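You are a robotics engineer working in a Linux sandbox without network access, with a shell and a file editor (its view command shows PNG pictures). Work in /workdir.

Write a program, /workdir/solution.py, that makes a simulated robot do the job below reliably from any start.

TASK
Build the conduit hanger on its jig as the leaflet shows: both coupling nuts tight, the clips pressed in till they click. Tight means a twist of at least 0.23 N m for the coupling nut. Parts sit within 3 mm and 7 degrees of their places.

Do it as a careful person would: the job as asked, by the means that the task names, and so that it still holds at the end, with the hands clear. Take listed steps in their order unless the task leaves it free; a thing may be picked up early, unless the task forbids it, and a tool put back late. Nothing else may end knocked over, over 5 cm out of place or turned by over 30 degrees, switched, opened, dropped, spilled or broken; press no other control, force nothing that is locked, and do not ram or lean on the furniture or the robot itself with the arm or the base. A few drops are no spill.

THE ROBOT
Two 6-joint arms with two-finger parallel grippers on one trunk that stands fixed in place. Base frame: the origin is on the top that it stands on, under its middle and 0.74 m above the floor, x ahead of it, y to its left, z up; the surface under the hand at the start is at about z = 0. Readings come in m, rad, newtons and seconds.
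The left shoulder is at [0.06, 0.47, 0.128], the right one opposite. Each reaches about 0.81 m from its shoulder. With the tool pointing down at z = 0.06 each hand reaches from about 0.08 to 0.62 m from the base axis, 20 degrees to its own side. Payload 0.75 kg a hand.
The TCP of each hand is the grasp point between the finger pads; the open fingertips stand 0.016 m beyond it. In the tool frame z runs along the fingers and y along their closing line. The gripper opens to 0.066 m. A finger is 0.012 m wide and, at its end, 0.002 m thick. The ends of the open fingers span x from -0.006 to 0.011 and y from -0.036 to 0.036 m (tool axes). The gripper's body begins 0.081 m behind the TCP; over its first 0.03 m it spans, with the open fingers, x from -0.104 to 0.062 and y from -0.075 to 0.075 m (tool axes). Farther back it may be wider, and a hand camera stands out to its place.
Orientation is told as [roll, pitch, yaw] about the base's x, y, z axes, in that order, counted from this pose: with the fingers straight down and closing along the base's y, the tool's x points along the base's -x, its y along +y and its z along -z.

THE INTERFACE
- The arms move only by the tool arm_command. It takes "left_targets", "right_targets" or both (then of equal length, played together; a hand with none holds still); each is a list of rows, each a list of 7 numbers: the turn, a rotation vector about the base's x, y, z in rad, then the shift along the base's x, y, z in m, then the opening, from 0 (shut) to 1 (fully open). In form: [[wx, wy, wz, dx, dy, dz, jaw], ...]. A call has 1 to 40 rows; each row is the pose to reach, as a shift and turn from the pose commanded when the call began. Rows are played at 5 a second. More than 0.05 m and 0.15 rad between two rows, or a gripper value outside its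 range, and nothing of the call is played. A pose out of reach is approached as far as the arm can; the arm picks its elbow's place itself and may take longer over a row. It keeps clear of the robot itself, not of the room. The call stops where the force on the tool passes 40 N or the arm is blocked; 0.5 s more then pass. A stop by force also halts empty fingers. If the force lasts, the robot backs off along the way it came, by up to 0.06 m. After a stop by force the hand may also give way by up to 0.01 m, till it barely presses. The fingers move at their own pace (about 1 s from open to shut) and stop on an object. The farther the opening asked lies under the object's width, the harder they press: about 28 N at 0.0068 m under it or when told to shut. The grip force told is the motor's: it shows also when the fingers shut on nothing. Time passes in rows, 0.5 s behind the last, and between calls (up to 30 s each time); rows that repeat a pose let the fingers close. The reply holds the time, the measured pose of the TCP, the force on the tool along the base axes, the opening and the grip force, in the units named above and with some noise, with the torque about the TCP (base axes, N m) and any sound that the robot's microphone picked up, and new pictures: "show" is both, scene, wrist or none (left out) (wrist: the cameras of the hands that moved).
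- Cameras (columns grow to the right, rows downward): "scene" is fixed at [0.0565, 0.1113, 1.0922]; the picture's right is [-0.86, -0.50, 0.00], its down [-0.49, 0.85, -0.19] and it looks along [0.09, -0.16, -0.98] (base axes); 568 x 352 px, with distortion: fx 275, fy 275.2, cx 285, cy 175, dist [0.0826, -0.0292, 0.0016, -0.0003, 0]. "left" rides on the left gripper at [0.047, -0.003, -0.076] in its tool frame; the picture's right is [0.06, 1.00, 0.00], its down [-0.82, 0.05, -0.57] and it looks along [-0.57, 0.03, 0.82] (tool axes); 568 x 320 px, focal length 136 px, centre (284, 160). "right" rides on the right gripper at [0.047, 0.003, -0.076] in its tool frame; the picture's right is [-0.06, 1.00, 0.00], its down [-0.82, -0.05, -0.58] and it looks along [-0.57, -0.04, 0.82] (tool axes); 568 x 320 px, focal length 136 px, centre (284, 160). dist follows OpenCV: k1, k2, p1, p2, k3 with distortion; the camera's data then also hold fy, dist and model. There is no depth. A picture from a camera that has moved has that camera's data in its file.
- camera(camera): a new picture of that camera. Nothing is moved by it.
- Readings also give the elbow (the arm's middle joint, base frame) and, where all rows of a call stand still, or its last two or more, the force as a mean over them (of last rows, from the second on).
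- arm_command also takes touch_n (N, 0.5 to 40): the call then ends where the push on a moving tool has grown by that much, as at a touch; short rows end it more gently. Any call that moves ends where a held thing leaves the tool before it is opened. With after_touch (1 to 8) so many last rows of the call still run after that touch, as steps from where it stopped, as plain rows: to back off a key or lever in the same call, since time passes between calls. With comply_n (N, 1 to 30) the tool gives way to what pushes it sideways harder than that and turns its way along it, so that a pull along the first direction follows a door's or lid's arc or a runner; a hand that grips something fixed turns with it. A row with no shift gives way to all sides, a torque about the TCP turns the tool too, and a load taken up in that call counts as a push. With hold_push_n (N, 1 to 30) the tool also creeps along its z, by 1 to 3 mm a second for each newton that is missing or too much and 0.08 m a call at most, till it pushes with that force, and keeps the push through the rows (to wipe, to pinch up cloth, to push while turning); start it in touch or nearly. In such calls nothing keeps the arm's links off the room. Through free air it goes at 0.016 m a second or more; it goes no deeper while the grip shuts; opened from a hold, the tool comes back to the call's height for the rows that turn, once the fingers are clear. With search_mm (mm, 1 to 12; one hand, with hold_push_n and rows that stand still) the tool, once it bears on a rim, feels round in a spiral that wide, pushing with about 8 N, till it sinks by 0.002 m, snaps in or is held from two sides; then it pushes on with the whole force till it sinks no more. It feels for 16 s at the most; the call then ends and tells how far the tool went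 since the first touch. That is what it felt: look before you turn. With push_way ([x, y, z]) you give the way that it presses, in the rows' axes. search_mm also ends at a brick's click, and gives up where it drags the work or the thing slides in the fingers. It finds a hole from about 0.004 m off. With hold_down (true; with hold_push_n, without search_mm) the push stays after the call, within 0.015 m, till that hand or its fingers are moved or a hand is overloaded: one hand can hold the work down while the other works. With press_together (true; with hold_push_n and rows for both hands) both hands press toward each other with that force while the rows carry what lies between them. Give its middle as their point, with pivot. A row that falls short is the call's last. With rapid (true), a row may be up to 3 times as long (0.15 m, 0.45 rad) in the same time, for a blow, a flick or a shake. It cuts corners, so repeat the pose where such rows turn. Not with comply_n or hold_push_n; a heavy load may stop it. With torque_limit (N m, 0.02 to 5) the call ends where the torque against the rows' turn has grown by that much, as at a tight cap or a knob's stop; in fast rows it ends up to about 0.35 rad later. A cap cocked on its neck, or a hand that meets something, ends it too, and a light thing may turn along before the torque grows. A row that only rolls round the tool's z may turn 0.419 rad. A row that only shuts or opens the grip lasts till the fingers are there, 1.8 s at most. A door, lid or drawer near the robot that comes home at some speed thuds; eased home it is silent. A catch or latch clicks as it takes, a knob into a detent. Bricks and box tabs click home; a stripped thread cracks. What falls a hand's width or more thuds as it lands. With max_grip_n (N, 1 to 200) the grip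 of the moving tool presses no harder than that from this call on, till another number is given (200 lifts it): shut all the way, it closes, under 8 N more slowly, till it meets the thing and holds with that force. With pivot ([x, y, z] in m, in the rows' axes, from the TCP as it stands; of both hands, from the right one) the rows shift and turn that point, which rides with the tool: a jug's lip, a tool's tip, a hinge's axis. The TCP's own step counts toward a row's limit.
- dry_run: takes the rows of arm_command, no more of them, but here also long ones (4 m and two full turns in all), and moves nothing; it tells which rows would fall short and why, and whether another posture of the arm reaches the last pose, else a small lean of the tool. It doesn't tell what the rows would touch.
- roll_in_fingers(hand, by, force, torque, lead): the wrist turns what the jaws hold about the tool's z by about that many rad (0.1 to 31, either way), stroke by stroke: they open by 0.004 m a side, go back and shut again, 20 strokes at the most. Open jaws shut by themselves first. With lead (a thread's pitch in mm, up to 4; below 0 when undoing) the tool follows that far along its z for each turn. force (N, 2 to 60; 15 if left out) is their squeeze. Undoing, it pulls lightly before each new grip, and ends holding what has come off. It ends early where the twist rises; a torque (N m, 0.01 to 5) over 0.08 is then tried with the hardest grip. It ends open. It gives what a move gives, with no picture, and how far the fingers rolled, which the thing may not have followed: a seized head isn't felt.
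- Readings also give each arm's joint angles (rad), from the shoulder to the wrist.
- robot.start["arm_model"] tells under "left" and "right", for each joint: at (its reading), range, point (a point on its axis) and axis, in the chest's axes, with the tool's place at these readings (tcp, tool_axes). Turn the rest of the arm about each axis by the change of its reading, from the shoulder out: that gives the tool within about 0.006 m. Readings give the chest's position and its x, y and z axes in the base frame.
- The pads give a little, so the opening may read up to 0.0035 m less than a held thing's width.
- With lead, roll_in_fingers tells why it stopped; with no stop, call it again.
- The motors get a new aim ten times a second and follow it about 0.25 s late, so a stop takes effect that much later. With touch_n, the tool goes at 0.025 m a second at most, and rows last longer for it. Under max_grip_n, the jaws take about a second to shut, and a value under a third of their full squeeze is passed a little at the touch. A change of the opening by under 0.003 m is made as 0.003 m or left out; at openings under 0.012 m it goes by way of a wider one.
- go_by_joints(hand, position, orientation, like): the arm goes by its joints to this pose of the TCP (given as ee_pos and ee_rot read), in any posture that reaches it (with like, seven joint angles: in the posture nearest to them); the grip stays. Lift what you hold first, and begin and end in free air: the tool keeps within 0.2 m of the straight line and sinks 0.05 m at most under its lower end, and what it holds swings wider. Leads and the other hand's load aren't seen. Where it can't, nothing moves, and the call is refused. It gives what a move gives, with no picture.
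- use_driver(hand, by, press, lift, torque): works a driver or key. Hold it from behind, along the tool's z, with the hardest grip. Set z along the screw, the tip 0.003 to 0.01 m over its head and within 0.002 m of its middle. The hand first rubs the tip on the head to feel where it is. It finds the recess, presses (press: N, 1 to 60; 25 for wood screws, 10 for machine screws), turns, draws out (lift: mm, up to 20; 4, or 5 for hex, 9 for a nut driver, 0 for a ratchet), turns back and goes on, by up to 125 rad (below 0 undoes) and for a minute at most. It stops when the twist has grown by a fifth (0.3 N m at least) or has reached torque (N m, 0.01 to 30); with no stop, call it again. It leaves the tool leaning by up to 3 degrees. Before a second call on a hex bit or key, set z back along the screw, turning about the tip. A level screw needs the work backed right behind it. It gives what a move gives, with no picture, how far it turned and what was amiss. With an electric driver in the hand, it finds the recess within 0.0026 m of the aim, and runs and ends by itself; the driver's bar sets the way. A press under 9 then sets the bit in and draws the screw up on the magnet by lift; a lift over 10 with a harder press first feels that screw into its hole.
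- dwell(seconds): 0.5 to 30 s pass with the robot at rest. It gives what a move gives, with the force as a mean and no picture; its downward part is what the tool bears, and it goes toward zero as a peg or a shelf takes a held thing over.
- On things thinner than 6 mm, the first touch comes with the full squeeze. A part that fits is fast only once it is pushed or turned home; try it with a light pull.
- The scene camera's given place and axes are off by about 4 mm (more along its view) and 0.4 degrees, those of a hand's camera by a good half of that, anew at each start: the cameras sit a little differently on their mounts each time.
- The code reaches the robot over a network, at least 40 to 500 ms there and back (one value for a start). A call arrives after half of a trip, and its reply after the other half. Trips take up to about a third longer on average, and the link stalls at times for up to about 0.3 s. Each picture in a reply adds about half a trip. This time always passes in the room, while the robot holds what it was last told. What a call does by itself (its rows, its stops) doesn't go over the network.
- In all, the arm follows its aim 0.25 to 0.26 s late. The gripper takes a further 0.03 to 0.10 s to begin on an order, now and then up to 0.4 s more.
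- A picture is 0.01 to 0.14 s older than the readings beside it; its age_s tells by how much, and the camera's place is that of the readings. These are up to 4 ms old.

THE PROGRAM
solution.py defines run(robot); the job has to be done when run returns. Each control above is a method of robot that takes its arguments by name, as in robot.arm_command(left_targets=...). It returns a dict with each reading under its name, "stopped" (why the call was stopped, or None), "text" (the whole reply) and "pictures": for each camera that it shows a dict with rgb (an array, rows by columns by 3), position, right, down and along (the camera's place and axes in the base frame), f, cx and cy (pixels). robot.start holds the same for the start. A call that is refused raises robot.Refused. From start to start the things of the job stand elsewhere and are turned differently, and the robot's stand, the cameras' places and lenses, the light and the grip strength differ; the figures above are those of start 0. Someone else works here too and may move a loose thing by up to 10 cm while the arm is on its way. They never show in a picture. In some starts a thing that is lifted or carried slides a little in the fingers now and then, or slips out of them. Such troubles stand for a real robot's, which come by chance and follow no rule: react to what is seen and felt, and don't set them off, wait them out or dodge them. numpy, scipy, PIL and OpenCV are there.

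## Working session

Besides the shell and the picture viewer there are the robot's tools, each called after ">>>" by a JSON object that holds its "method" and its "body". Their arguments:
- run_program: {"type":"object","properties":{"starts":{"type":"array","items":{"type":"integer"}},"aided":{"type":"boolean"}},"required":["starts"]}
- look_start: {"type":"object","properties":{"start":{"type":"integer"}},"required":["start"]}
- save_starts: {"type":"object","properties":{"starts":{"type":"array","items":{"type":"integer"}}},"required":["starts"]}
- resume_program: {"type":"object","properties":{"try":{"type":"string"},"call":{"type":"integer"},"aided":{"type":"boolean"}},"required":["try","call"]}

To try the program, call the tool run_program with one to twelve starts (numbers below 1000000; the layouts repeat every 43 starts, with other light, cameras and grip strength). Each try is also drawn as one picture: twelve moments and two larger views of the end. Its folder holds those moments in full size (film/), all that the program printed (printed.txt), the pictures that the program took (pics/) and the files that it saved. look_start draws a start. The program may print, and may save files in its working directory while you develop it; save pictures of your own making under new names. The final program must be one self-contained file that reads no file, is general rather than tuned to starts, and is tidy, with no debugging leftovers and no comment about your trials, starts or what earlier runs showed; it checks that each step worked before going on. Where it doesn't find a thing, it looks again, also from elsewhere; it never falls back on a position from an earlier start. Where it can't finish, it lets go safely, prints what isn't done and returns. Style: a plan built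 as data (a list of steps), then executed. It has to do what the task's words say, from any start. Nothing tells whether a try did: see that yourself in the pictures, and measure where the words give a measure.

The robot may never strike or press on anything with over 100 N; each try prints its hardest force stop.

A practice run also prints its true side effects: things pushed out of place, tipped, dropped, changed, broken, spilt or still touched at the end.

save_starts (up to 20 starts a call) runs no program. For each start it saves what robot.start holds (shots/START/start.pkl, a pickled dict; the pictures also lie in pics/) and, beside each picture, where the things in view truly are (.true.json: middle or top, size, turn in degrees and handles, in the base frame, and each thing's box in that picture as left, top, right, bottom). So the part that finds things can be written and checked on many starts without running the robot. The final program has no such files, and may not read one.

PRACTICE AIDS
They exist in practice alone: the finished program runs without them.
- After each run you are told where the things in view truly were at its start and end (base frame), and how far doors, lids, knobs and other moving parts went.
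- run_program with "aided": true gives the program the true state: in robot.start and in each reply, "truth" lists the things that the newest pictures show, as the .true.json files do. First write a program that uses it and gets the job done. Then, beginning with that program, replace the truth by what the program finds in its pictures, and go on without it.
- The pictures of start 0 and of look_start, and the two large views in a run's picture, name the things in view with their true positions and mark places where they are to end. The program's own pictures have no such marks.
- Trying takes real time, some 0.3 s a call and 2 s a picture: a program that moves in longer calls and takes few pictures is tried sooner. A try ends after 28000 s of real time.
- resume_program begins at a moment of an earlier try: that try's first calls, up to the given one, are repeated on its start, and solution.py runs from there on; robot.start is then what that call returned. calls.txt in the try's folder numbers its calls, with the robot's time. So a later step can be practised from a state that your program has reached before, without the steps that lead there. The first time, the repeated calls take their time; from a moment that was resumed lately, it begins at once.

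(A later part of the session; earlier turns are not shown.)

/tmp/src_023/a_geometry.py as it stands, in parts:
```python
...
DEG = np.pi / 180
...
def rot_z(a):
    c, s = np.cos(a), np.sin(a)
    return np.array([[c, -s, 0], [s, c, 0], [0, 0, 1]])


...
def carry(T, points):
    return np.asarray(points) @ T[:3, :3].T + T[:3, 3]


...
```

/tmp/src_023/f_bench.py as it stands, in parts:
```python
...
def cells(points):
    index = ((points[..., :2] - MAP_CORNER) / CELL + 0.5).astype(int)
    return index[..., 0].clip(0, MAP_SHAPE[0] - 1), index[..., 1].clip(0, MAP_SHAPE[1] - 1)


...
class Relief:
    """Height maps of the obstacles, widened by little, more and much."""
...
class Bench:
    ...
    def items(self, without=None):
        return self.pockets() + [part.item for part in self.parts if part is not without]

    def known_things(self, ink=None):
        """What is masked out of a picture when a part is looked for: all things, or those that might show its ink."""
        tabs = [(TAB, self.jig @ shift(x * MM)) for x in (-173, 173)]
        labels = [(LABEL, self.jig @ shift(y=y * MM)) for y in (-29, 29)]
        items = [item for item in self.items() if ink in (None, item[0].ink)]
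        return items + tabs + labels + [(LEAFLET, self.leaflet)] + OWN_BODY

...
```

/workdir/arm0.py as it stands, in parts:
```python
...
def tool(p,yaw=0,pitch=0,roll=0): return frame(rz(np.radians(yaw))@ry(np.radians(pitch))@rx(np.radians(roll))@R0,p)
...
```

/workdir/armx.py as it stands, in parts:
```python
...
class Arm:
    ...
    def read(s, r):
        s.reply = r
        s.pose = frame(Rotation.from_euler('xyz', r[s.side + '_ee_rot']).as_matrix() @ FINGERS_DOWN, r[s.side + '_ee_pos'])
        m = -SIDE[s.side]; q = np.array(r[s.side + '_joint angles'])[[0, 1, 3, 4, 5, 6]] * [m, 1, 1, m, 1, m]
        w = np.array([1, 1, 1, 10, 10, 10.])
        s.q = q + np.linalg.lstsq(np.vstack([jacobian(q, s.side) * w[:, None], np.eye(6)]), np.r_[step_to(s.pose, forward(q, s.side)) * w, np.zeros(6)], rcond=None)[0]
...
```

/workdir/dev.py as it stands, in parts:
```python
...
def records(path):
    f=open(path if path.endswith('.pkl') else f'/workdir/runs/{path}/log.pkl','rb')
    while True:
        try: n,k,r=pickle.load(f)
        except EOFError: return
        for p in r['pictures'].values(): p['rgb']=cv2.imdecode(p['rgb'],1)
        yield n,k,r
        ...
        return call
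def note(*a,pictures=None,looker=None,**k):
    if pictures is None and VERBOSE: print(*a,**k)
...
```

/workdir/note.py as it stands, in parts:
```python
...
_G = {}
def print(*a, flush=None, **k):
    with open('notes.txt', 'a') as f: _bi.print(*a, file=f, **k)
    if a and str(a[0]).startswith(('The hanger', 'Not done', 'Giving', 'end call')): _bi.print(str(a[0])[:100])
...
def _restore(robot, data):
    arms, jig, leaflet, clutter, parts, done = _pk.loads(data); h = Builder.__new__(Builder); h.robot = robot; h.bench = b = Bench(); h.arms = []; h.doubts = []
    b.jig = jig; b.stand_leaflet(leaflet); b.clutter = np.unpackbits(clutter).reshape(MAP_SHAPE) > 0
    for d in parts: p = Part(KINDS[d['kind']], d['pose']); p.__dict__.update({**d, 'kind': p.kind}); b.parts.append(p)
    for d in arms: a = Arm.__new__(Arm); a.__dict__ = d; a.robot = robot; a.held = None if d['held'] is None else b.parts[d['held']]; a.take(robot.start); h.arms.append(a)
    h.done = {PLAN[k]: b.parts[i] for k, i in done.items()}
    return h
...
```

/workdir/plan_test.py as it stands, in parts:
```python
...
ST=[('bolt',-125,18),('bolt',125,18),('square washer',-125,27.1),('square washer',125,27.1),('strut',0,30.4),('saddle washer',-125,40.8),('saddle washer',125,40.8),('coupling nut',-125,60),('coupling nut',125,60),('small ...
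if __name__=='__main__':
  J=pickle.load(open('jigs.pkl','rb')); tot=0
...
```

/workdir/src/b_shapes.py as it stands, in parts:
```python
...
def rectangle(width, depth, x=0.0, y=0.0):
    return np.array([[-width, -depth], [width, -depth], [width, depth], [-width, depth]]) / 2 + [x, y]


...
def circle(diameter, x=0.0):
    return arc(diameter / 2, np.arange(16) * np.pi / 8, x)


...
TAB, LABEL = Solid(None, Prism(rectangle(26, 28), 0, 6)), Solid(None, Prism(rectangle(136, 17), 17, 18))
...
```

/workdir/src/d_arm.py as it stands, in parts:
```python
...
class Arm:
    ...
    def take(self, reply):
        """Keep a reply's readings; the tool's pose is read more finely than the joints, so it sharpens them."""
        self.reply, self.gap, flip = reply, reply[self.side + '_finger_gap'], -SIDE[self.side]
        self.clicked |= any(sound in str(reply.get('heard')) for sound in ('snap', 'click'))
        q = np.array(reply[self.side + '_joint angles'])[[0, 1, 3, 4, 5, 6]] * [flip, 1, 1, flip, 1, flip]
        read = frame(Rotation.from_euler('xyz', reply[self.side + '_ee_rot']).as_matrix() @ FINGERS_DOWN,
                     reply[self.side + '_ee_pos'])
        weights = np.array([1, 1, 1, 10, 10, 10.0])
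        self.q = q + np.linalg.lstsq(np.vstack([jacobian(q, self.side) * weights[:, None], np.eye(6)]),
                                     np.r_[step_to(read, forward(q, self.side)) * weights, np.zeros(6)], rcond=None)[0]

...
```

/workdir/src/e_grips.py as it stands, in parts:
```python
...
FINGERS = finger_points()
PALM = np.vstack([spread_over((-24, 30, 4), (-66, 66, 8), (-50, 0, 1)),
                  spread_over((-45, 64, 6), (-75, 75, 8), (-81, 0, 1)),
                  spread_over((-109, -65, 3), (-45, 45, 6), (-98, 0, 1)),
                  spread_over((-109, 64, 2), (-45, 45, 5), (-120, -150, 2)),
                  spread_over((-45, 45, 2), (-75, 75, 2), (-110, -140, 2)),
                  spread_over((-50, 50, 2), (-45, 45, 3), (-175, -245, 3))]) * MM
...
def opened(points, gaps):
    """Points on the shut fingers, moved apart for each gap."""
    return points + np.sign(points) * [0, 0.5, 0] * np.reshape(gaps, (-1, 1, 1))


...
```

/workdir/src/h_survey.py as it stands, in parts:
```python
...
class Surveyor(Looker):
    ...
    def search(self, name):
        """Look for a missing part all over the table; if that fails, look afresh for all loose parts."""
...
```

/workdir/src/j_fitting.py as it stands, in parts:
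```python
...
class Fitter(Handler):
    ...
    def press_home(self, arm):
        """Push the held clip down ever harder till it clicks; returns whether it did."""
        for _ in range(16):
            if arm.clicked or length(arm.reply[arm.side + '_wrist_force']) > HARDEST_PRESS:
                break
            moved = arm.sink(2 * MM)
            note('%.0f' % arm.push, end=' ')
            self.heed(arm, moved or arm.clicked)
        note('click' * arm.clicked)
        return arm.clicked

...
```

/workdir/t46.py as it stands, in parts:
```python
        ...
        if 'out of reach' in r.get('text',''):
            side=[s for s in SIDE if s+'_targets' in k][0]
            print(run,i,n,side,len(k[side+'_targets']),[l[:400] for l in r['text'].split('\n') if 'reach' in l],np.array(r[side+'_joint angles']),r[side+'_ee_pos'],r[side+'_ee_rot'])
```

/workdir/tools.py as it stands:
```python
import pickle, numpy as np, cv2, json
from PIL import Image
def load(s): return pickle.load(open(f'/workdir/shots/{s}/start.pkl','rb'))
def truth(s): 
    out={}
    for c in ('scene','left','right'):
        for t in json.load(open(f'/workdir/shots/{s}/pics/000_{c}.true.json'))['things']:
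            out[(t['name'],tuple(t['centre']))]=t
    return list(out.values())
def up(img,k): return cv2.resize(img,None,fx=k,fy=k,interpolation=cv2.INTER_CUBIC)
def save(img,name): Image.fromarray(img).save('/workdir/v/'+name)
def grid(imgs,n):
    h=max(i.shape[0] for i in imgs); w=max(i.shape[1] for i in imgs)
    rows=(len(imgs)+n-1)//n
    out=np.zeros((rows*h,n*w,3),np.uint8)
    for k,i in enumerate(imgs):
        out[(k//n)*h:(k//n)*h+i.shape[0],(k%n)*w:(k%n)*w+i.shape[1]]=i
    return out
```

View /workdir/runs/025_start65/film.png

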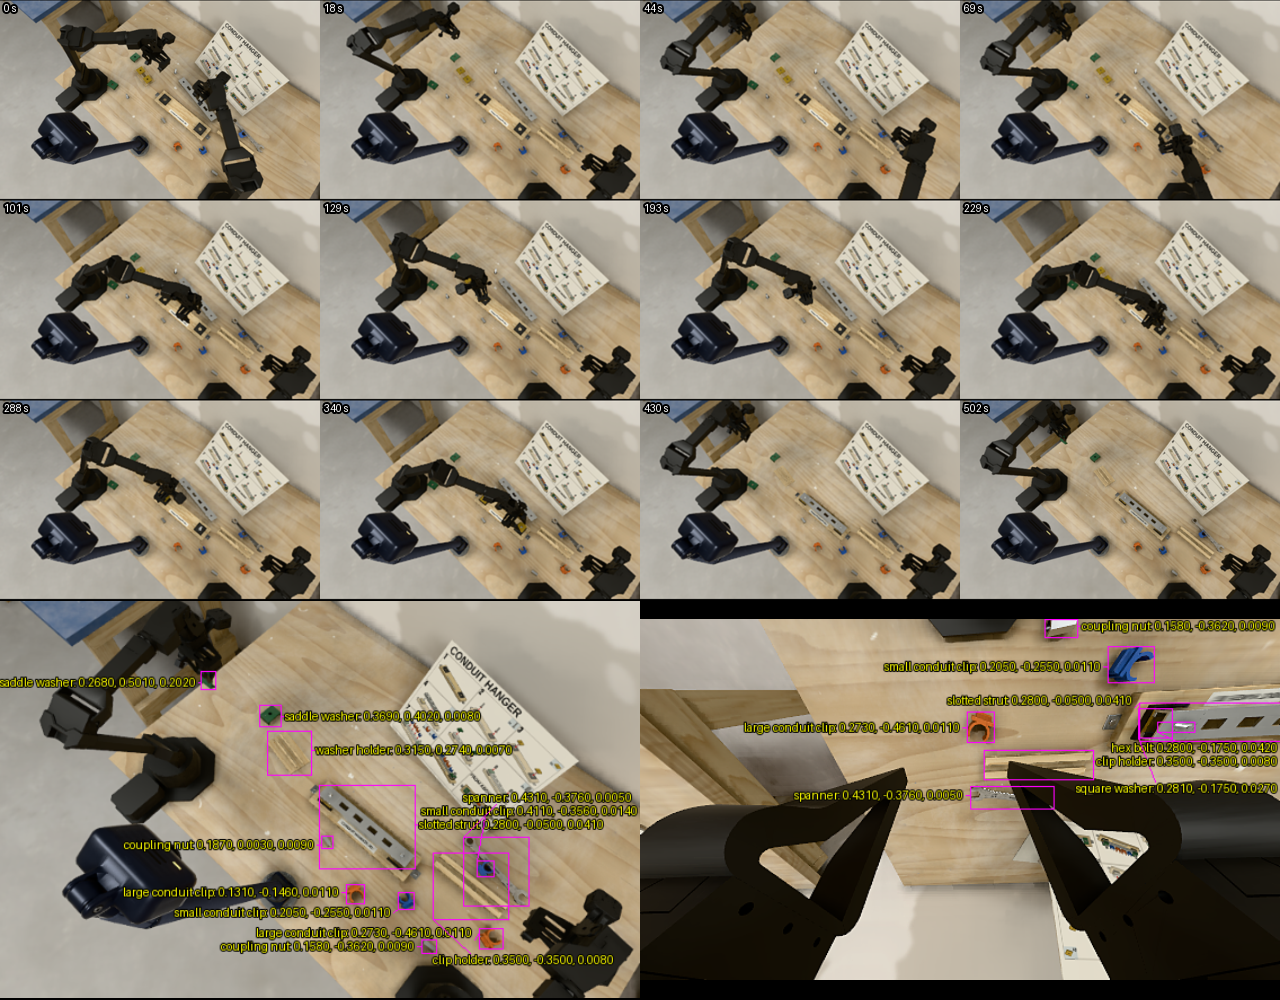

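```bash
cd /workdir && cat > t50.py <<'E'
from dev import *
import sys
run,lo,hi=sys.argv[1],int(sys.argv[2]),int(sys.argv[3]); side=sys.argv[4]; ims=[]
for i,(n,k,r) in enumerate(records(run)):
    if lo<=i<=hi:
        rows=k.get(side+'_targets')
        print(i,n,'rows',rows and len(rows),np.round(rows[-1],3) if rows else '',{a:b for a,b in k.items() if 'targets' not in a and a not in('like',)})
        if 'refused' in r: print(r['refused']); continue
        print('    pos',np.round(r[side+'_ee_pos'],3),'rot',np.round(r[side+'_ee_rot'],2),'q',np.round(r[side+'_joint angles'],2),'F',r[side+'_wrist_force'],'gap',r[side+'_finger_gap'])
        print('    ',[l[:400] for l in r['text'].split('\n') if 'stopped' in l or 'reach' in l or 'heard' in l])
        for c,p in r['pictures'].items():
            im=p['rgb'].copy(); cv2.putText(im,str(i),(5,25),0,0.8,(255,255,0),2); ims.append(im)
    if i>hi: break
if ims: save(grid(ims,3),'a.png')
E
python t50.py 025_start65 159 174 left
```

```text
159 arm_command rows None  {}
    pos [0.26 0.51 0.22] rot [0.04 0.04 0.03] q [-0.14 -0.49  0.    2.06 -0.04  1.61 -0.11] F [0.6, 0.0, 0.1] gap 0.0661
     []
160 arm_command rows 9 [ 0.01  0.38 -0.02 -0.06 -0.13 -0.17  1.  ] {'show': 'wrist'}
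    pos [0.2  0.37 0.06] rot [0.06 0.4  0.02] q [ 0.45 -0.15  0.    2.41  0.13  1.27  0.39] F [0.9, 0.7, 2.6] gap 0.0661
     []
161 arm_command rows 11 [ 0.    0.01 -1.05 -0.08 -0.08  0.    1.  ] {'show': 'wrist'}
    pos [0.12 0.3  0.06] rot [ 0.06  0.42 -1.02] q [ 1.2  -0.08  0.    2.34  0.01  1.3   0.16] F [-1.9, 2.8, -1.1] gap 0.0661
     []
162 arm_command rows 7 [ 0.13  0.05 -0.38  0.04  0.05  0.02  0.82] {'show': 'wrist'}
    pos [0.16 0.35 0.07] rot [ 0.04  0.57 -1.42] q [ 1.12 -0.11  0.    2.38 -0.2   1.41 -0.22] F [1.2, -2.5, -1.5] gap 0.0539
     []
163 arm_command rows 7 [ 0.02  0.01 -0.   -0.    0.02 -0.04  0.82] {'touch_n': 14}
    pos [0.16 0.37 0.03] rot [ 0.04  0.57 -1.42] q [ 1.1  -0.06  0.    2.5  -0.22  1.24 -0.21] F [0.3, -0.5, 2.0] gap 0.0539
     []
164 arm_command rows 1 [0. 0. 0. 0. 0. 0. 0.] {}
    pos [0.16 0.37 0.03] rot [ 0.04  0.57 -1.42] q [ 1.09 -0.05  0.    2.5  -0.22  1.24 -0.21] F [-0.1, 0.0, 5.6] gap 0.0392
     []
165 arm_command rows 3 [-0.03 -0.01 -0.    0.   -0.01  0.03  0.  ] {}
    pos [0.16 0.37 0.05] rot [ 0.04  0.57 -1.43] q [ 1.09 -0.11  0.    2.48 -0.22  1.32 -0.23] F [0.2, -0.1, -6.4] gap 0.0392
     []
166 arm_command rows 18 [-0.   -0.04  1.44  0.13 -0.28  0.05  0.  ] {'show': 'wrist'}
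    pos [0.29 0.08 0.1 ] rot [0.09 0.52 0.04] q [0.88 0.63 0.   1.14 0.35 1.77 0.89] F [-3.2, 4.6, -1.8] gap 0.0392
     []
167 arm_command rows 9 [-0.02  0.59  0.01  0.01  0.   -0.02  0.  ] {'show': 'wrist'}
    pos [0.3  0.08 0.09] rot [0.12 1.11 0.08] q [0.76 0.99 0.   0.81 0.79 2.17 0.93] F [-5.8, 6.3, -0.9] gap 0.0392
     []
168 arm_command rows 6 [ 0.    0.09 -0.   -0.   -0.   -0.01  0.  ] {}
    pos [0.3  0.08 0.08] rot [0.13 1.16 0.1 ] q [0.76 1.01 0.   0.81 0.83 2.18 0.95] F [-5.3, 5.2, -0.7] gap 0.0392
     ['left hand out of reach, approached as far as the arm can: row 2 (row 2: joint 5 at its end (1 is at the shoulder); short by 0.004 m and 0.035 rad)']
169 arm_command rows 2 [-0.01 -0.   -0.    0.   -0.    0.    0.  ] {}
    pos [0.3  0.08 0.08] rot [0.14 1.17 0.11] q [0.75 1.02 0.   0.81 0.83 2.19 0.95] F [-2.8, 0.7, -0.7] gap 0.0392
     []
170 go_by_joints rows None  {'hand': 'left', 'position': [np.float64(0.29615027354049195), np.float64(0.08023018603810468), np.float64(0.09779666116468548)], 'orientation': [np.float64(0.060714184430191984), np.float64(1.1557404241256992), np.float64(0.03142107731903096)]}
    pos [0.3  0.08 0.08] rot [0.14 1.17 0.1 ] q [0.75 1.02 0.   0.81 0.83 2.19 0.95] F [2.1, -1.6, -0.9] gap 0.0392
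     []
171 arm_command rows 12 [ 0.01  0.06 -0.01 -0.11  0.03 -0.05  0.  ] {'show': 'wrist'}
    pos [0.19 0.1  0.08] rot [0.13 1.19 0.1 ] q [0.87 0.7  0.   1.46 0.81 1.89 0.76] F [-1.6, 1.0, -1.4] gap 0.0392
     ['stopped in row 11 (left hand): the force on the tool passed its limit at 57 N (the readings are from after the stop); the commanded pose is now the measured one']
172 arm_command rows 2 [-0.04 -0.03  0.    0.   -0.    0.03  0.  ] {}
    pos [0.19 0.1  0.1 ] rot [0.07 1.18 0.05] q [0.87 0.65 0.   1.45 0.83 1.92 0.78] F [0.0, 1.1, -3.5] gap 0.0392
     []
173 go_by_joints rows None  {'hand': 'left', 'position': [np.float64(0.1892330596524134), np.float64(0.09994122621643547), np.float64(0.11322880715462776)], 'orientation': [np.float64(0.0021673121819996847), np.float64(1.174540722442), np.float64(-0.017172234212105928)]}
    pos [0.19 0.1  0.1 ] rot [0.07 1.18 0.05] q [0.87 0.65 0.   1.45 0.83 1.92 0.78] F [-0.1, 1.0, -1.7] gap 0.0392
     []
174 arm_command rows 5 [ 0.03  0.04 -0.01  0.    0.01 -0.07  0.  ] {'show': 'wrist'}
    pos [0.19 0.1  0.08] rot [0.07 1.19 0.04] q [0.87 0.7  0.   1.46 0.81 1.89 0.73] F [-1.3, 1.3, -0.6] gap 0.0392
     ['stopped in row 4 (left hand): the force on the tool passed its limit at 56 N (the readings are from after the stop); the commanded pose is now the measured one']
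```

View /workdir/v/a.png

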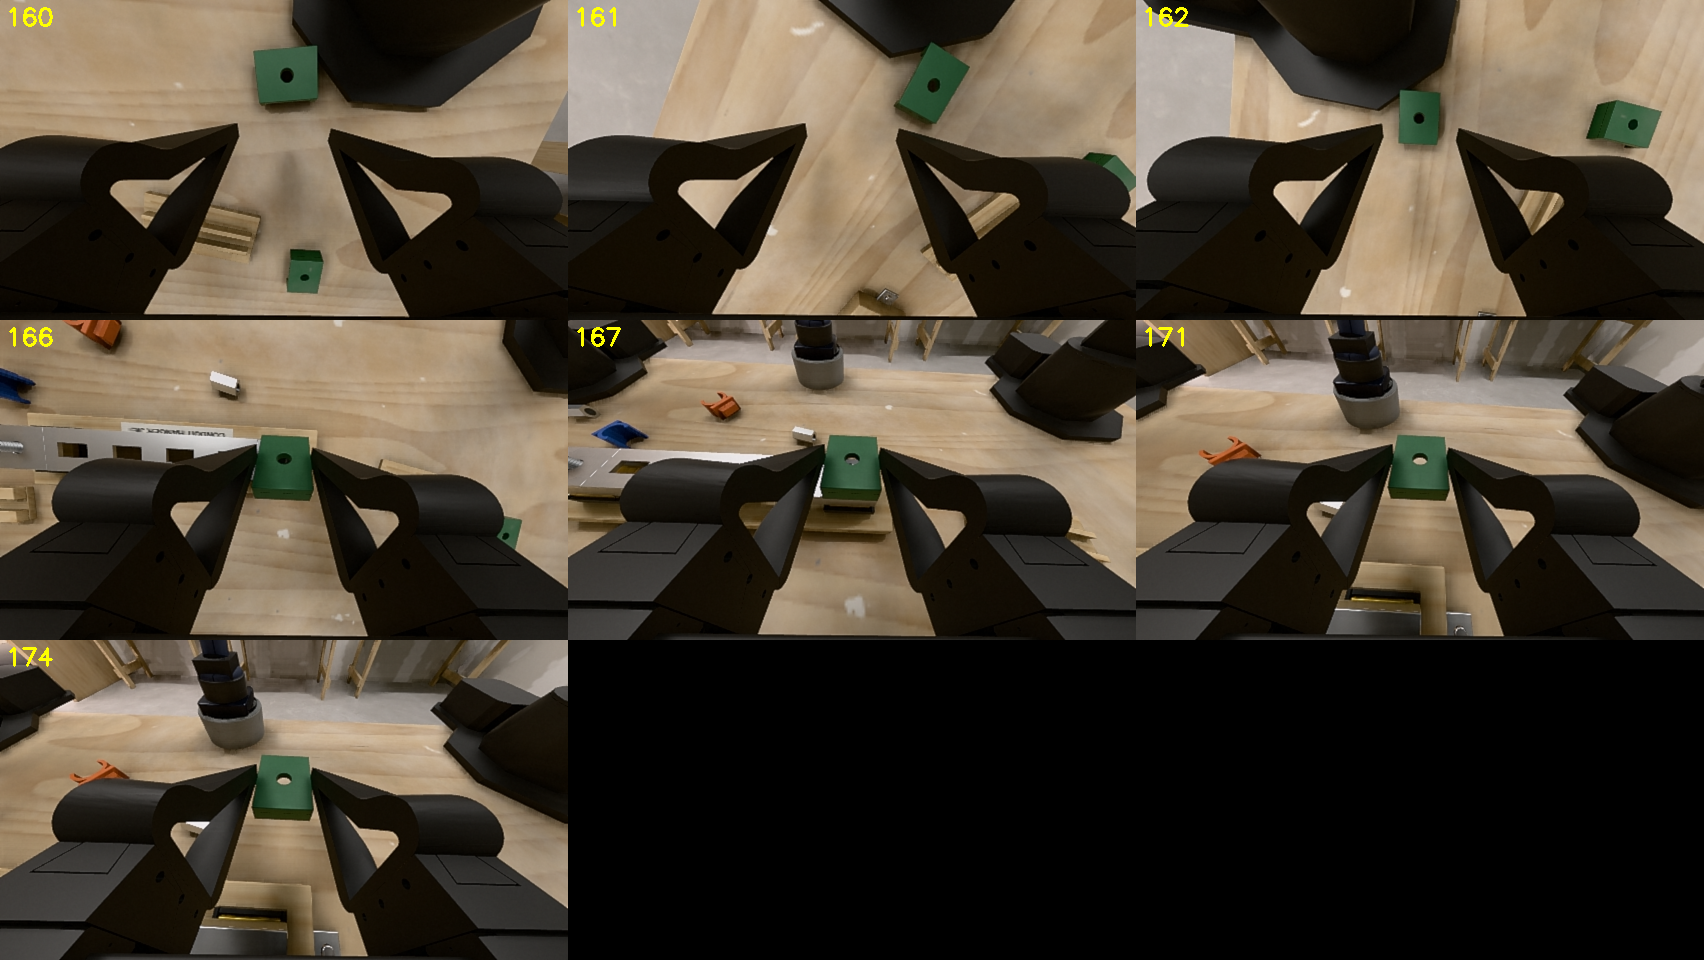

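```bash
cd /workdir && for s in 61 62 63 64 49 66 59 67; do echo "#### $s"; grep -n -B3 -E "Trouble" runs/025_start$s/notes.txt | grep -E "take|Trouble|truth" | cut -c1-230 | sed 's/stopped in row/row/; s/the push on the tool has grown//' | head -14; done
```

```text
#### 61
153-   truth [ 122 -144   11] 76.0 90 mine [119 -146 12]
154: take right pitch 45 w 51  0.54 185 [-3.2 -1.3 1.8 -0.9] {#474 row 6 (right hand): the force on the tool changed by as much as was asked; the commanded pose now lies on the row's line, as far along as t} Trouble wit
166-   truth [ 122 -144   11] 76.0 90 mine [119 -146 12]
167: take right pitch 30 w 51  0.44 203 [12 -0.4 0.2 -1.1] {#507 row 5 (right hand): the force on the tool changed by as much as was asked; the commanded pose now lies on the row's line, as far along as t} Trouble with 
171-   truth [ 122 -144   11] 76.0 90 mine [119 -146 11]
172: take right pitch -30 w 48  0.51 163 [2.2 -1.1 0.7 -0.4] {#513 row 5 (right hand): the force on the tool changed by as much as was asked; the commanded pose now lies on the row's line, as far along as t} Trouble wit
178-   truth [ 122 -144   11] 76.0 90 mine [118 -145 11]
179: take right pitch -30 w 51  0.46 173 [5.1 0.1 -0.3 -0.6] {#519 row 6 (right hand): the force on the tool changed by as much as was asked; the commanded pose now lies on the row's line, as far along as t} Trouble wit
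183-   truth [ 122 -144   11] 76.0 90 mine [118 -145 11]
184: take right pitch 37 w 48  0.44 197 [3.4 -0.7 0.4 -0.9] {#525 row 5 (right hand): the force on the tool changed by as much as was asked; the commanded pose now lies on the row's line, as far along as t} Trouble with
#### 62
152-   truth [ 251 -312   11] 164.0 90 mine [248 -314 11]
153: take right pitch -37 w 38  0.49 175 [-0.9 0.4 0.2 -0.3] {#447 row 6 (right hand): the force on the tool changed by as much as was asked; the commanded pose now lies on the row's line, as far along as t} Trouble wit
171-   truth [ 251 -312   11] 164.0 90 mine [248 -314 12]
172: take right pitch 45 w 38  0.46 163 [-2.6 -0.8 -1.2 -0.6] {#488 row 5 (right hand): the force on the tool changed by as much as was asked; the commanded pose now lies on the row's line, as far along as t} Trouble wi
176-   truth [ 251 -312   11] 164.0 90 mine [248 -313 11]
177: take right pitch 60 w 38  0.51 151 [-7.0 -0.9 -2.7 -0.1] a7.6 {#495 row 3 (right hand): the force on the tool changed by as much as was asked; the commanded pose now lies on the row's line, as far along as t} Troub
#### 63
109-   truth [419  58  15] -91.0 0 mine [420 60 15]
110: take left pitch -0 w 17 final 0.01 74 [0.2 1.0 0.5 0.0] Trouble with the coupling nut at -125 mm: the coupling nut has moved.
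120:Trouble with the coupling nut at -125 mm: no coupling nut lies where one was seen.
192-   truth [ 337 -178   11] -40.0 90 mine [340 -177 12]
193: take right pitch 0 w 38  0.55 183 [-3.0 0.5 0.5 -0.0] {#561 row 5 (right hand): the force on the tool changed by as much as was asked; the commanded pose now lies on the row's line, as far along as t} Trouble with 
197-   truth [ 337 -178   11] -40.0 90 mine [340 -176 11]
198: take right pitch 15 w 38  0.53 186 [-2.4 0.0 0.5 0.1] {#567 row 5 (right hand): the force on the tool changed by as much as was asked; the commanded pose now lies on the row's line, as far along as t} Trouble with 
204-   truth [ 337 -178   11] -40.0 90 mine [339 -176 11]
205: take right pitch -15 w 38  0.53 173 [-1.5 1.0 0.6 0.2] {#573 row 5 (right hand): the force on the tool changed by as much as was asked; the commanded pose now lies on the row's line, as far along as t} Trouble with
209-   truth [ 337 -178   11] -40.0 90 mine [340 -177 11]
210: take right pitch -30 w 38  0.48 176 [8.6 0.5 0.9 0.2] a10.8 {#580 row 5 (right hand): the force on the tool changed by as much as was asked; the commanded pose now lies on the row's line, as far along as t} Trouble
#### 64
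170-   truth [ 304 -104   11] 143.0 90 mine [299 -98 12]
171: take right pitch 15 w 38  0.48 202 [1.6 1.4 -1.2 -0.8] a8.3 {#508 row 4 (right hand): the force on the tool changed by as much as was asked; the commanded pose now lies on the row's line, as far along as t} Trouble
#### 49
124:Trouble with the coupling nut at +125 mm: no coupling nut lies where one was seen.
128-   truth [ 195 -324    9] 68.0 90 mine [189 -323 8.5]
129: take right pitch -45 w 20  0.49 113 [-1.6 0.1 -1.7 0.5] {#332 row 6 (right hand): the force on the tool changed by as much as was asked; the commanded pose now lies on the row's line, as far along as t} Trouble wit
206-   truth [ 231 -449   11] 5.0 90 mine [224 -450 12]
207: take right pitch 53 w 31  0.40 147 [-6.9 -1.4 -1.1 -1.5] Trouble with the small clip at +75 mm: a pose was out of reach.
211-   truth [ 231 -449   11] 5.0 90 mine [223 -449 11]
212: take right pitch -45 w 31  0.43 166 [-6.4 0.2 -2.8 -0.5] Trouble with the small clip at +75 mm: a pose was out of reach.
218-   truth [ 231 -449   11] 5.0 90 mine [224 -450 11]
219: take right pitch -30 w 31  0.49 160 [-12 0.1 -1.4 0.1] Trouble with the small clip at +75 mm: a pose was out of reach.
#### 66
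124-   truth [ 151 -356    9] -6.0 90 mine [157 -356 10]
125: take right pitch -45 w 20  0.69 100 [3.3 0.8 0.2 0.1] {#351 row 6 (right hand): the force on the tool changed by as much as was asked; the commanded pose now lies on the row's line, as far along as t} Trouble with 
129-   truth [ 151 -356    9] -6.0 90 mine [157 -357 9.7]
130:Trouble with the coupling nut at +125 mm: a pose was out of reach.
137-   truth [ 151 -356    9] -6.0 90 mine [157 -357 9.6]
138: take right pitch -30 w 20  0.71 106 [1.3 0.1 0.3 0.2] Trouble with the coupling nut at +125 mm: a pose was out of reach.
142-   truth [ 151 -356    9] -6.0 90 mine [156 -356 9.2]
143:Trouble with the coupling nut at +125 mm: a pose was out of reach.
150-   truth [ 151 -356    9] -6.0 90 mine [157 -356 10]
151:Trouble with the coupling nut at +125 mm: a pose was out of reach.
155-   truth [ 151 -356    9] -6.0 90 mine [157 -357 9.0]
156:Trouble with the coupling nut at +125 mm: a pose was out of reach.
#### 59
162-   truth [ 244 -422   11] -27.0 90 mine [248 -420 11]
163:Trouble with the large clip at +25 mm: a pose was out of reach.
#### 67
81:Trouble with the saddle washer at -125 mm: no saddle washer lies where one was seen.
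95-   truth [617 221   8] -110.0 0 mine [613 223 8.1]
96- take left pitch 37 w 40  0.61 107 [0.2 1.1 0.6 -0.4] short [-0.1 0.7 0.2] push 1 gap 39.6 N 33
97:{#201 row 1 (left hand): the held thing left the tool; the commanded pose is now the measured one} Trouble with the saddle washer at +125 mm: stopped in row 1 (left hand): the held thing left the tool; the commanded 
180-   truth [ 256 -425   11] -144.0 90 mine [252 -422 12]
181: take right pitch 45 w 38  0.53 159 [-0.2 1.9 -1.1 -0.8] Trouble with the large clip at +25 mm: a pose was out of reach.
185-   truth [ 256 -425   11] -144.0 90 mine [252 -422 13]
186: take right pitch -37 w 38  0.50 184 [-3.1 1.0 -1.0 -1.2] Trouble with the large clip at +25 mm: a pose was out of reach.
237:Trouble with the small clip at +75 mm: the small clip would not go in.
```

```bash
cd /workdir && cat t46.py; python t46.py 025 2>&1 | cut -c1-250 | head -40
```

```text
from dev import *
for run in sys.argv[1:]:
    for i,(n,k,r) in enumerate(records(run)):
        if 'out of reach' in r.get('text',''):
            side=[s for s in SIDE if s+'_targets' in k][0]
            print(run,i,n,side,len(k[side+'_targets']),[l[:400] for l in r['text'].split('\n') if 'reach' in l],np.array(r[side+'_joint angles']),r[side+'_ee_pos'],r[side+'_ee_rot'])
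Traceback (most recent call last):
  File "/workdir/t46.py", line 3, in <module>
    for i,(n,k,r) in enumerate(records(run)):
                     ~~~~~~~~~^^^^^^^^^^^^^^
  File "/workdir/dev.py", line 17, in records
    f=open(path if path.endswith('.pkl') else f'/workdir/runs/{path}/log.pkl','rb')
FileNotFoundError: [Errno 2] No such file or directory: '/workdir/runs/025/log.pkl'
```

```bash
cd /workdir && python t46.py 025_start49 025_start59 025_start66 025_start67 2>&1 | cut -c1-460 | sed 's/hand out of reach, approached as far as the arm can//' | head -40
```

```text
025_start49 589 arm_command right 7 ["right : row 3 (row 3: the arm would meet the robot's body; short by 0.007 m and 0.0 rad)"] [-0.75  0.14  0.    2.49  0.55  1.29 -2.7 ] [0.2249, -0.4856, 0.0264] [0.124, -0.869, 1.513]
025_start49 596 arm_command right 7 ["right : row 3 (row 3: the arm would meet the robot's body; short by 0.007 m and 0.0 rad)"] [-0.71  0.05  0.    2.53  0.53  1.19  0.5 ] [0.2254, -0.4891, 0.0228] [-0.086, 0.731, -1.607]
025_start49 602 arm_command right 7 ["right : row 3 (row 3: the arm would meet the robot's body; short by 0.004 m and 0.0 rad)"] [-0.52 -0.17  0.    2.6   0.45  1.04  0.75] [0.2284, -0.48, 0.0287] [-0.042, 0.475, -1.573]
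025_start59 485 arm_command right 30 ["right : row 27 (row 27: the arm would meet the robot's body; short by 0.009 m and 0.0 rad)"] [-0.51 -0.54  0.    2.69  0.55  1.13  1.19] [0.2232, -0.4536, 0.0745] [-0.019, 0.498, -1.984]
025_start66 356 arm_command right 13 ["right : row 10 (row 10: the arm would meet the robot's body; short by 0.009 m and 0.14 rad)"] [ 0.64 -0.37  0.    2.53  0.16  1.2   0.55] [0.1656, -0.3537, 0.0696] [-0.002, 0.26, 0.019]
025_start66 364 arm_command right 7 ["right : row 4 (row 4: the arm would meet the robot's body; short by 0.003 m and 0.0 rad)"] [ 0.44 -0.05  0.    2.53  0.32  1.18  0.36] [0.1597, -0.359, 0.0265] [-0.002, 0.569, -0.12]
025_start66 369 arm_command right 24 ["right : row 20 (row 20: the arm would meet the robot's body; short by 0.009 m and 0.0 rad)"] [ 0.59 -0.45  0.    2.48  0.18  1.35 -2.49] [0.1614, -0.3601, 0.0977] [0.019, -0.297, 3.016]
025_start66 376 arm_command right 9 ["right : row 5 (row 5: the arm would meet the robot's body; short by 0.005 m and 0.052 rad)"] [ 0.74 -0.45  0.    2.57  0.    1.15  0.72] [0.1732, -0.3663, 0.0692] [-0.087, 0.099, 0.016]
025_start66 381 arm_command right 28 ["right : row 19 (row 19: the arm would meet the robot's body; short by 0.004 m and 0.14 rad)"] [ 0.73 -0.35  0.    2.49  0.07  1.25 -1.46] [0.1685, -0.3564, 0.0757] [0.252, -0.03, 2.149]
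025_start67 512 arm_command right 7 ["right : row 2 (row 2: the arm would meet the robot's body; short by 0.009 m and 0.0 rad)"] [ 1.18 -0.07  0.    2.6  -0.79  1.16  2.57] [0.237, -0.3838, 0.0459] [0.023, -0.804, -0.871]
025_start67 518 arm_command right 7 ["right : row 3 (row 3: the arm would meet the robot's body; short by 0.013 m and 0.0 rad)"] [ 1.05 -0.14  0.    2.62 -0.74  1.05 -0.73] [0.2396, -0.3899, 0.0393] [0.002, 0.667, 2.286]
```

```bash
cd /workdir && cat > t51.py <<'E'
from dev import *
ims=[]
for run,cs in [('61',[473,506,512]),('62',[446,487]),('63',[560,572]),('64',[506]),('49',[331]),('66',[350])]:
    for i,(n,k,r) in enumerate(records('025_start'+run)):
        if i in cs:
            for c,p in r['pictures'].items():
                im=p['rgb'].copy(); cv2.putText(im,run+' '+str(i),(5,25),0,0.8,(255,255,0),2); ims.append(im)
        if i-1 in cs: print(run,i,np.round(r['right_ee_pos'],3),np.round(r['right_ee_rot'],2),r['right_wrist_force'],r['right_wrist_torque'],np.round(k['right_targets'][-1],3),r['stopped'] and r['stopped'][:20])
        if i in cs: print(run,i,np.round(r['right_ee_pos'],3),r['right_wrist_force'])
        if i>max(cs)+1: break
save(grid(ims,3),'a.png')
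E
python t51.py
```

```text
61 473 [ 0.14 -0.18  0.05] [0.6, 0.3, 2.1]
61 474 [ 0.12 -0.15  0.02] [-0.02 -0.74  2.13] [-0.4, -1.3, 0.1] [-0.04, -0.03, -0.04] [ 0.01 -0.01  0.01 -0.02  0.03 -0.03  0.98] stopped in row 6 (ri
61 506 [ 0.13 -0.16  0.07] [-2.0, -3.6, 0.2]
61 507 [ 0.12 -0.14  0.03] [-0.04 -0.5   2.14] [0.2, 0.3, -1.0] [-0.02, -0.01, -0.04] [ 0.   -0.    0.03 -0.01  0.02 -0.04  0.98] stopped in row 5 (ri
61 512 [ 0.14 -0.16  0.06] [1.5, 0.1, 2.7]
61 513 [ 0.13 -0.15  0.03] [ 0.04  0.49 -0.74] [-1.0, -3.3, 4.7] [0.27, -0.18, -0.19] [-0.    0.    0.01 -0.02  0.02 -0.04  0.93] stopped in row 5 (ri
62 446 [ 0.26 -0.27  0.05] [-2.3, -4.5, 0.4]
62 447 [ 0.25 -0.29  0.02] [-0.01  0.63  1.27] [-0.1, -1.6, 1.6] [0.0, -0.17, 0.01] [-0.01  0.01 -0.01 -0.01 -0.03 -0.04  0.79] stopped in row 6 (ri
62 487 [ 0.26 -0.27  0.05] [-2.4, -3.9, 0.6]
62 488 [ 0.25 -0.3   0.02] [ 0.01 -0.77 -1.87] [-0.7, -0.8, -0.9] [0.08, -0.05, 0.03] [-0.    0.01 -0.01 -0.01 -0.04 -0.04  0.79] stopped in row 5 (ri
63 560 [ 0.34 -0.18  0.07] [3.7, 3.2, -0.8]
63 561 [ 0.34 -0.18  0.03] [-0.08  0.01  0.94] [-0.7, -1.0, 4.8] [0.21, 0.14, -0.01] [-0.02  0.03 -0.01  0.   -0.   -0.06  0.79] stopped in row 5 (ri
63 572 [ 0.35 -0.18  0.07] [4.6, 5.2, -0.2]
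63 573 [ 0.34 -0.18  0.03] [-0.07  0.28  0.91] [-0.9, -1.2, 2.5] [0.22, 0.04, -0.05] [-0.03  0.03  0.01 -0.01 -0.01 -0.06  0.79] stopped in row 5 (ri
64 506 [ 0.3  -0.11  0.07] [-2.1, -2.8, 0.9]
64 507 [ 0.31 -0.1   0.03] [-0.01 -0.27  0.94] [-5.0, -6.1, 10.5] [-0.37, -0.06, -0.17] [-0.   -0.    0.01  0.01  0.01 -0.04  0.79] None
49 331 [ 0.23 -0.35  0.04] [0.4, -0.4, 1.6]
49 332 [ 0.2  -0.33  0.01] [-0.09  0.72 -0.64] [-1.4, -0.3, 8.1] [-0.89, -1.3, -0.08] [-0.    0.    0.   -0.03  0.01 -0.03  0.51] stopped in row 6 (ri
66 350 [ 0.2  -0.36  0.06] [-0.5, -0.3, -0.1]
66 351 [ 0.16 -0.36  0.02] [-0.01  0.82 -0.13] [-0.1, 0.7, 5.0] [0.0, -1.12, -0.1] [-0.    0.01  0.01 -0.04  0.   -0.03  0.51] stopped in row 6 (ri
```

View /workdir/v/a.png

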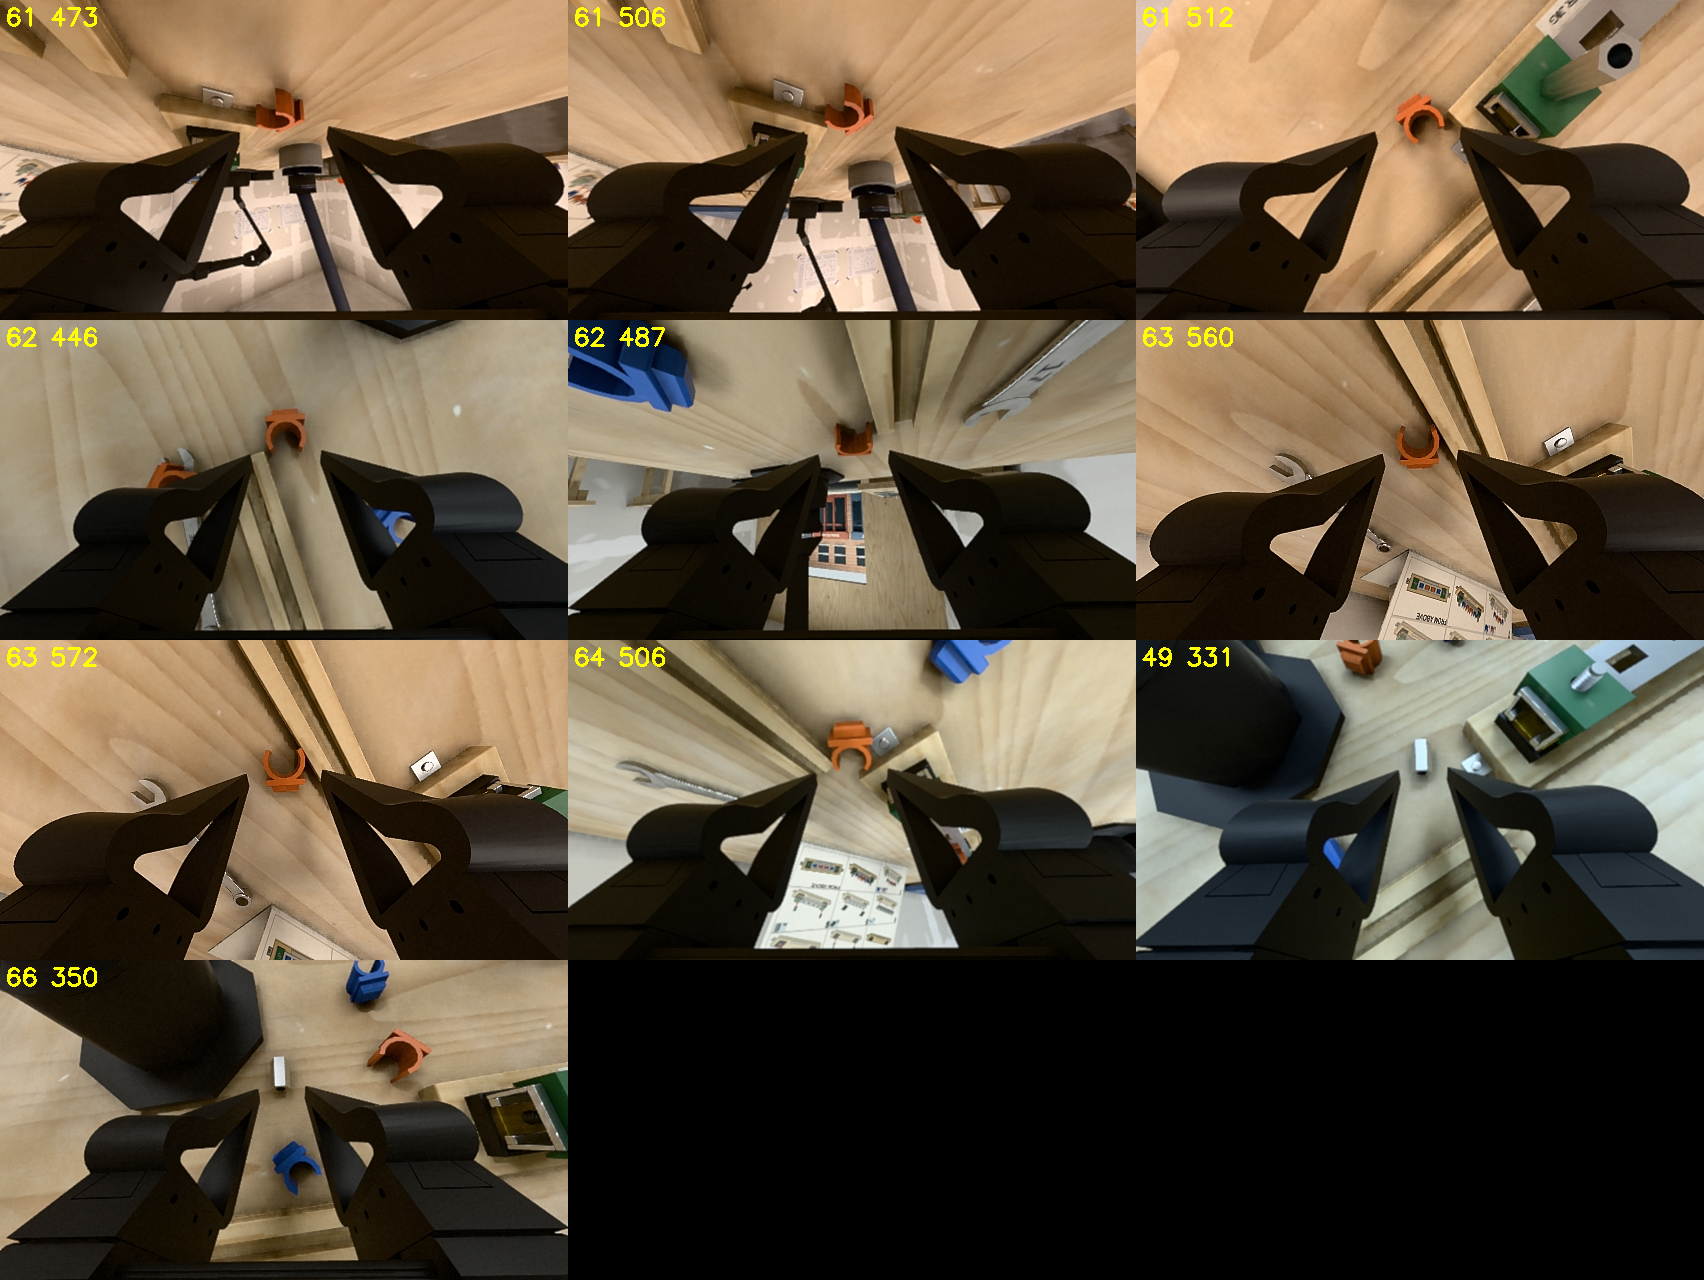

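```bash
cd /workdir && cat > t52.py <<'E'
from dev import *
import glob,re
exec(open('note.py').read().split('def note(')[0].replace("def print(","def _p("))
class R: pass
def state_before(run,call):
    ks=sorted(int(re.search(r'state(\d+)',f).group(1)) for f in glob.glob(f'runs/{run}/state*.pkl'))
    return max(k for k in ks if k<call)
def restored(run,call,rec):
    r=R(); r.start=rec; return _restore(r,open(f'runs/{run}/state{state_before(run,call)}.pkl','rb').read())
if __name__=='__main__':
  ims=[]
  for run,cs in [('61',[474,513]),('62',[447]),('63',[561]),('64',[508]),('49',[332]),('66',[351])]:
    run='025_start'+run; T={}
    for i,(n,k,r) in enumerate(records(run)):
        for t in r.get('truth',[]): T[t.get('id',(t['name'],round(t['centre'][0],2),round(t['centre'][1],2)))]=(i,t)
        if i in cs:
            h=restored(run,i,r); a=h.arms[1]; tool=a.pose; S=2.4
            im=np.full((560,560,3),255,np.uint8); c=tool[:2,3]
            px=lambda p:tuple(np.int32([280-(p[1]-c[1])*1e3*S,280-(p[0]-c[0])*1e3*S]))
            rel=Relief(h.bench)
            g=np.stack(np.meshgrid(np.arange(560),np.arange(560),indexing='ij'),-1); P=c+(280-g)/S/1e3
            im[h.bench.clutter[cells(P)]]=(235,235,200); im[rel.tight[cells(P)]>0]=(200,200,200)
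            for j,t in T.values():
                if j>i-12 or 'holder' in t['name'] or 'spanner' in t['name']:
                    if j>i-100:
                        pts=np.array(t['centre'][:2])+rectangle(*t['size'][:2])@rot_z(t['yaw']*DEG)[:2,:2].T
                        cv2.polylines(im,[np.array([px(p) for p in pts])],True,(0,120,0),1); cv2.putText(im,t['name'][:12]+' %d'%(t['size'][2]*1e3),px(t['centre']),0,0.4,(0,90,0),1)
            for s,Tt in h.bench.known_things():
                if s is TAB: cv2.polylines(im,[np.array([px(p) for p in carry(Tt,s.prisms[0].rings[0])])],True,(0,0,255),1)
            for p in np.vstack([carry(tool,opened(FINGERS,a.gap)[0]),carry(tool,PALM)]):
                if p[2]<0.05: cv2.circle(im,px(p),2,(255,0,0) if p[2]<0.02 else (255,150,0),-1)
            print(run,i,'tip z %.1f palm z %.1f'%(carry(tool,opened(FINGERS,a.gap)[0])[:,2].min()*1e3,carry(tool,PALM)[:,2].min()*1e3))
            cv2.putText(im,run+' '+str(i),(5,20),0,0.6,(0,0,0),1); ims.append(im)
        if i>max(cs): break
  save(grid(ims,4),'a.png'); print([t for j,t in T.values() if 'holder' in t['name'] or 'spanner' in t['name']][-3:])
E
python t52.py
```

```text
025_start61 474 tip z 7.1 palm z 38.5
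025_start61 513 tip z 13.1 palm z 60.1
025_start62 447 tip z 7.7 palm z 35.0
025_start63 561 tip z 13.0 palm z 80.2
025_start64 508 tip z 12.6 palm z 71.9
025_start49 332 tip z 3.6 palm z 11.9
025_start66 351 tip z 4.4 palm z 11.9
[{'name': 'washer holder', 'centre': [0.282, 0.246, 0.007], 'size': [0.13, 0.07, 0.014], 'yaw': -93.0, 'tilt': 0, 'foot_top_z': [0.0, 0.014]}, {'name': 'clip holder', 'centre': [0.3, -0.35, 0.008], 'size': [0.2, 0.044, 0.015], 'yaw': -90.0, 'tilt': 0, 'foot_top_z': [0.0, 0.015]}, {'name': 'spanner', 'centre': [0.398, -0.338, 0.005], 'size': [0.215, 0.039, 0.011], 'yaw': -102.0, 'tilt': 1, 'foot_top_z': [-0.002, 0.012], 'handles': [[0.397, -0.339, 0.005]]}]
```

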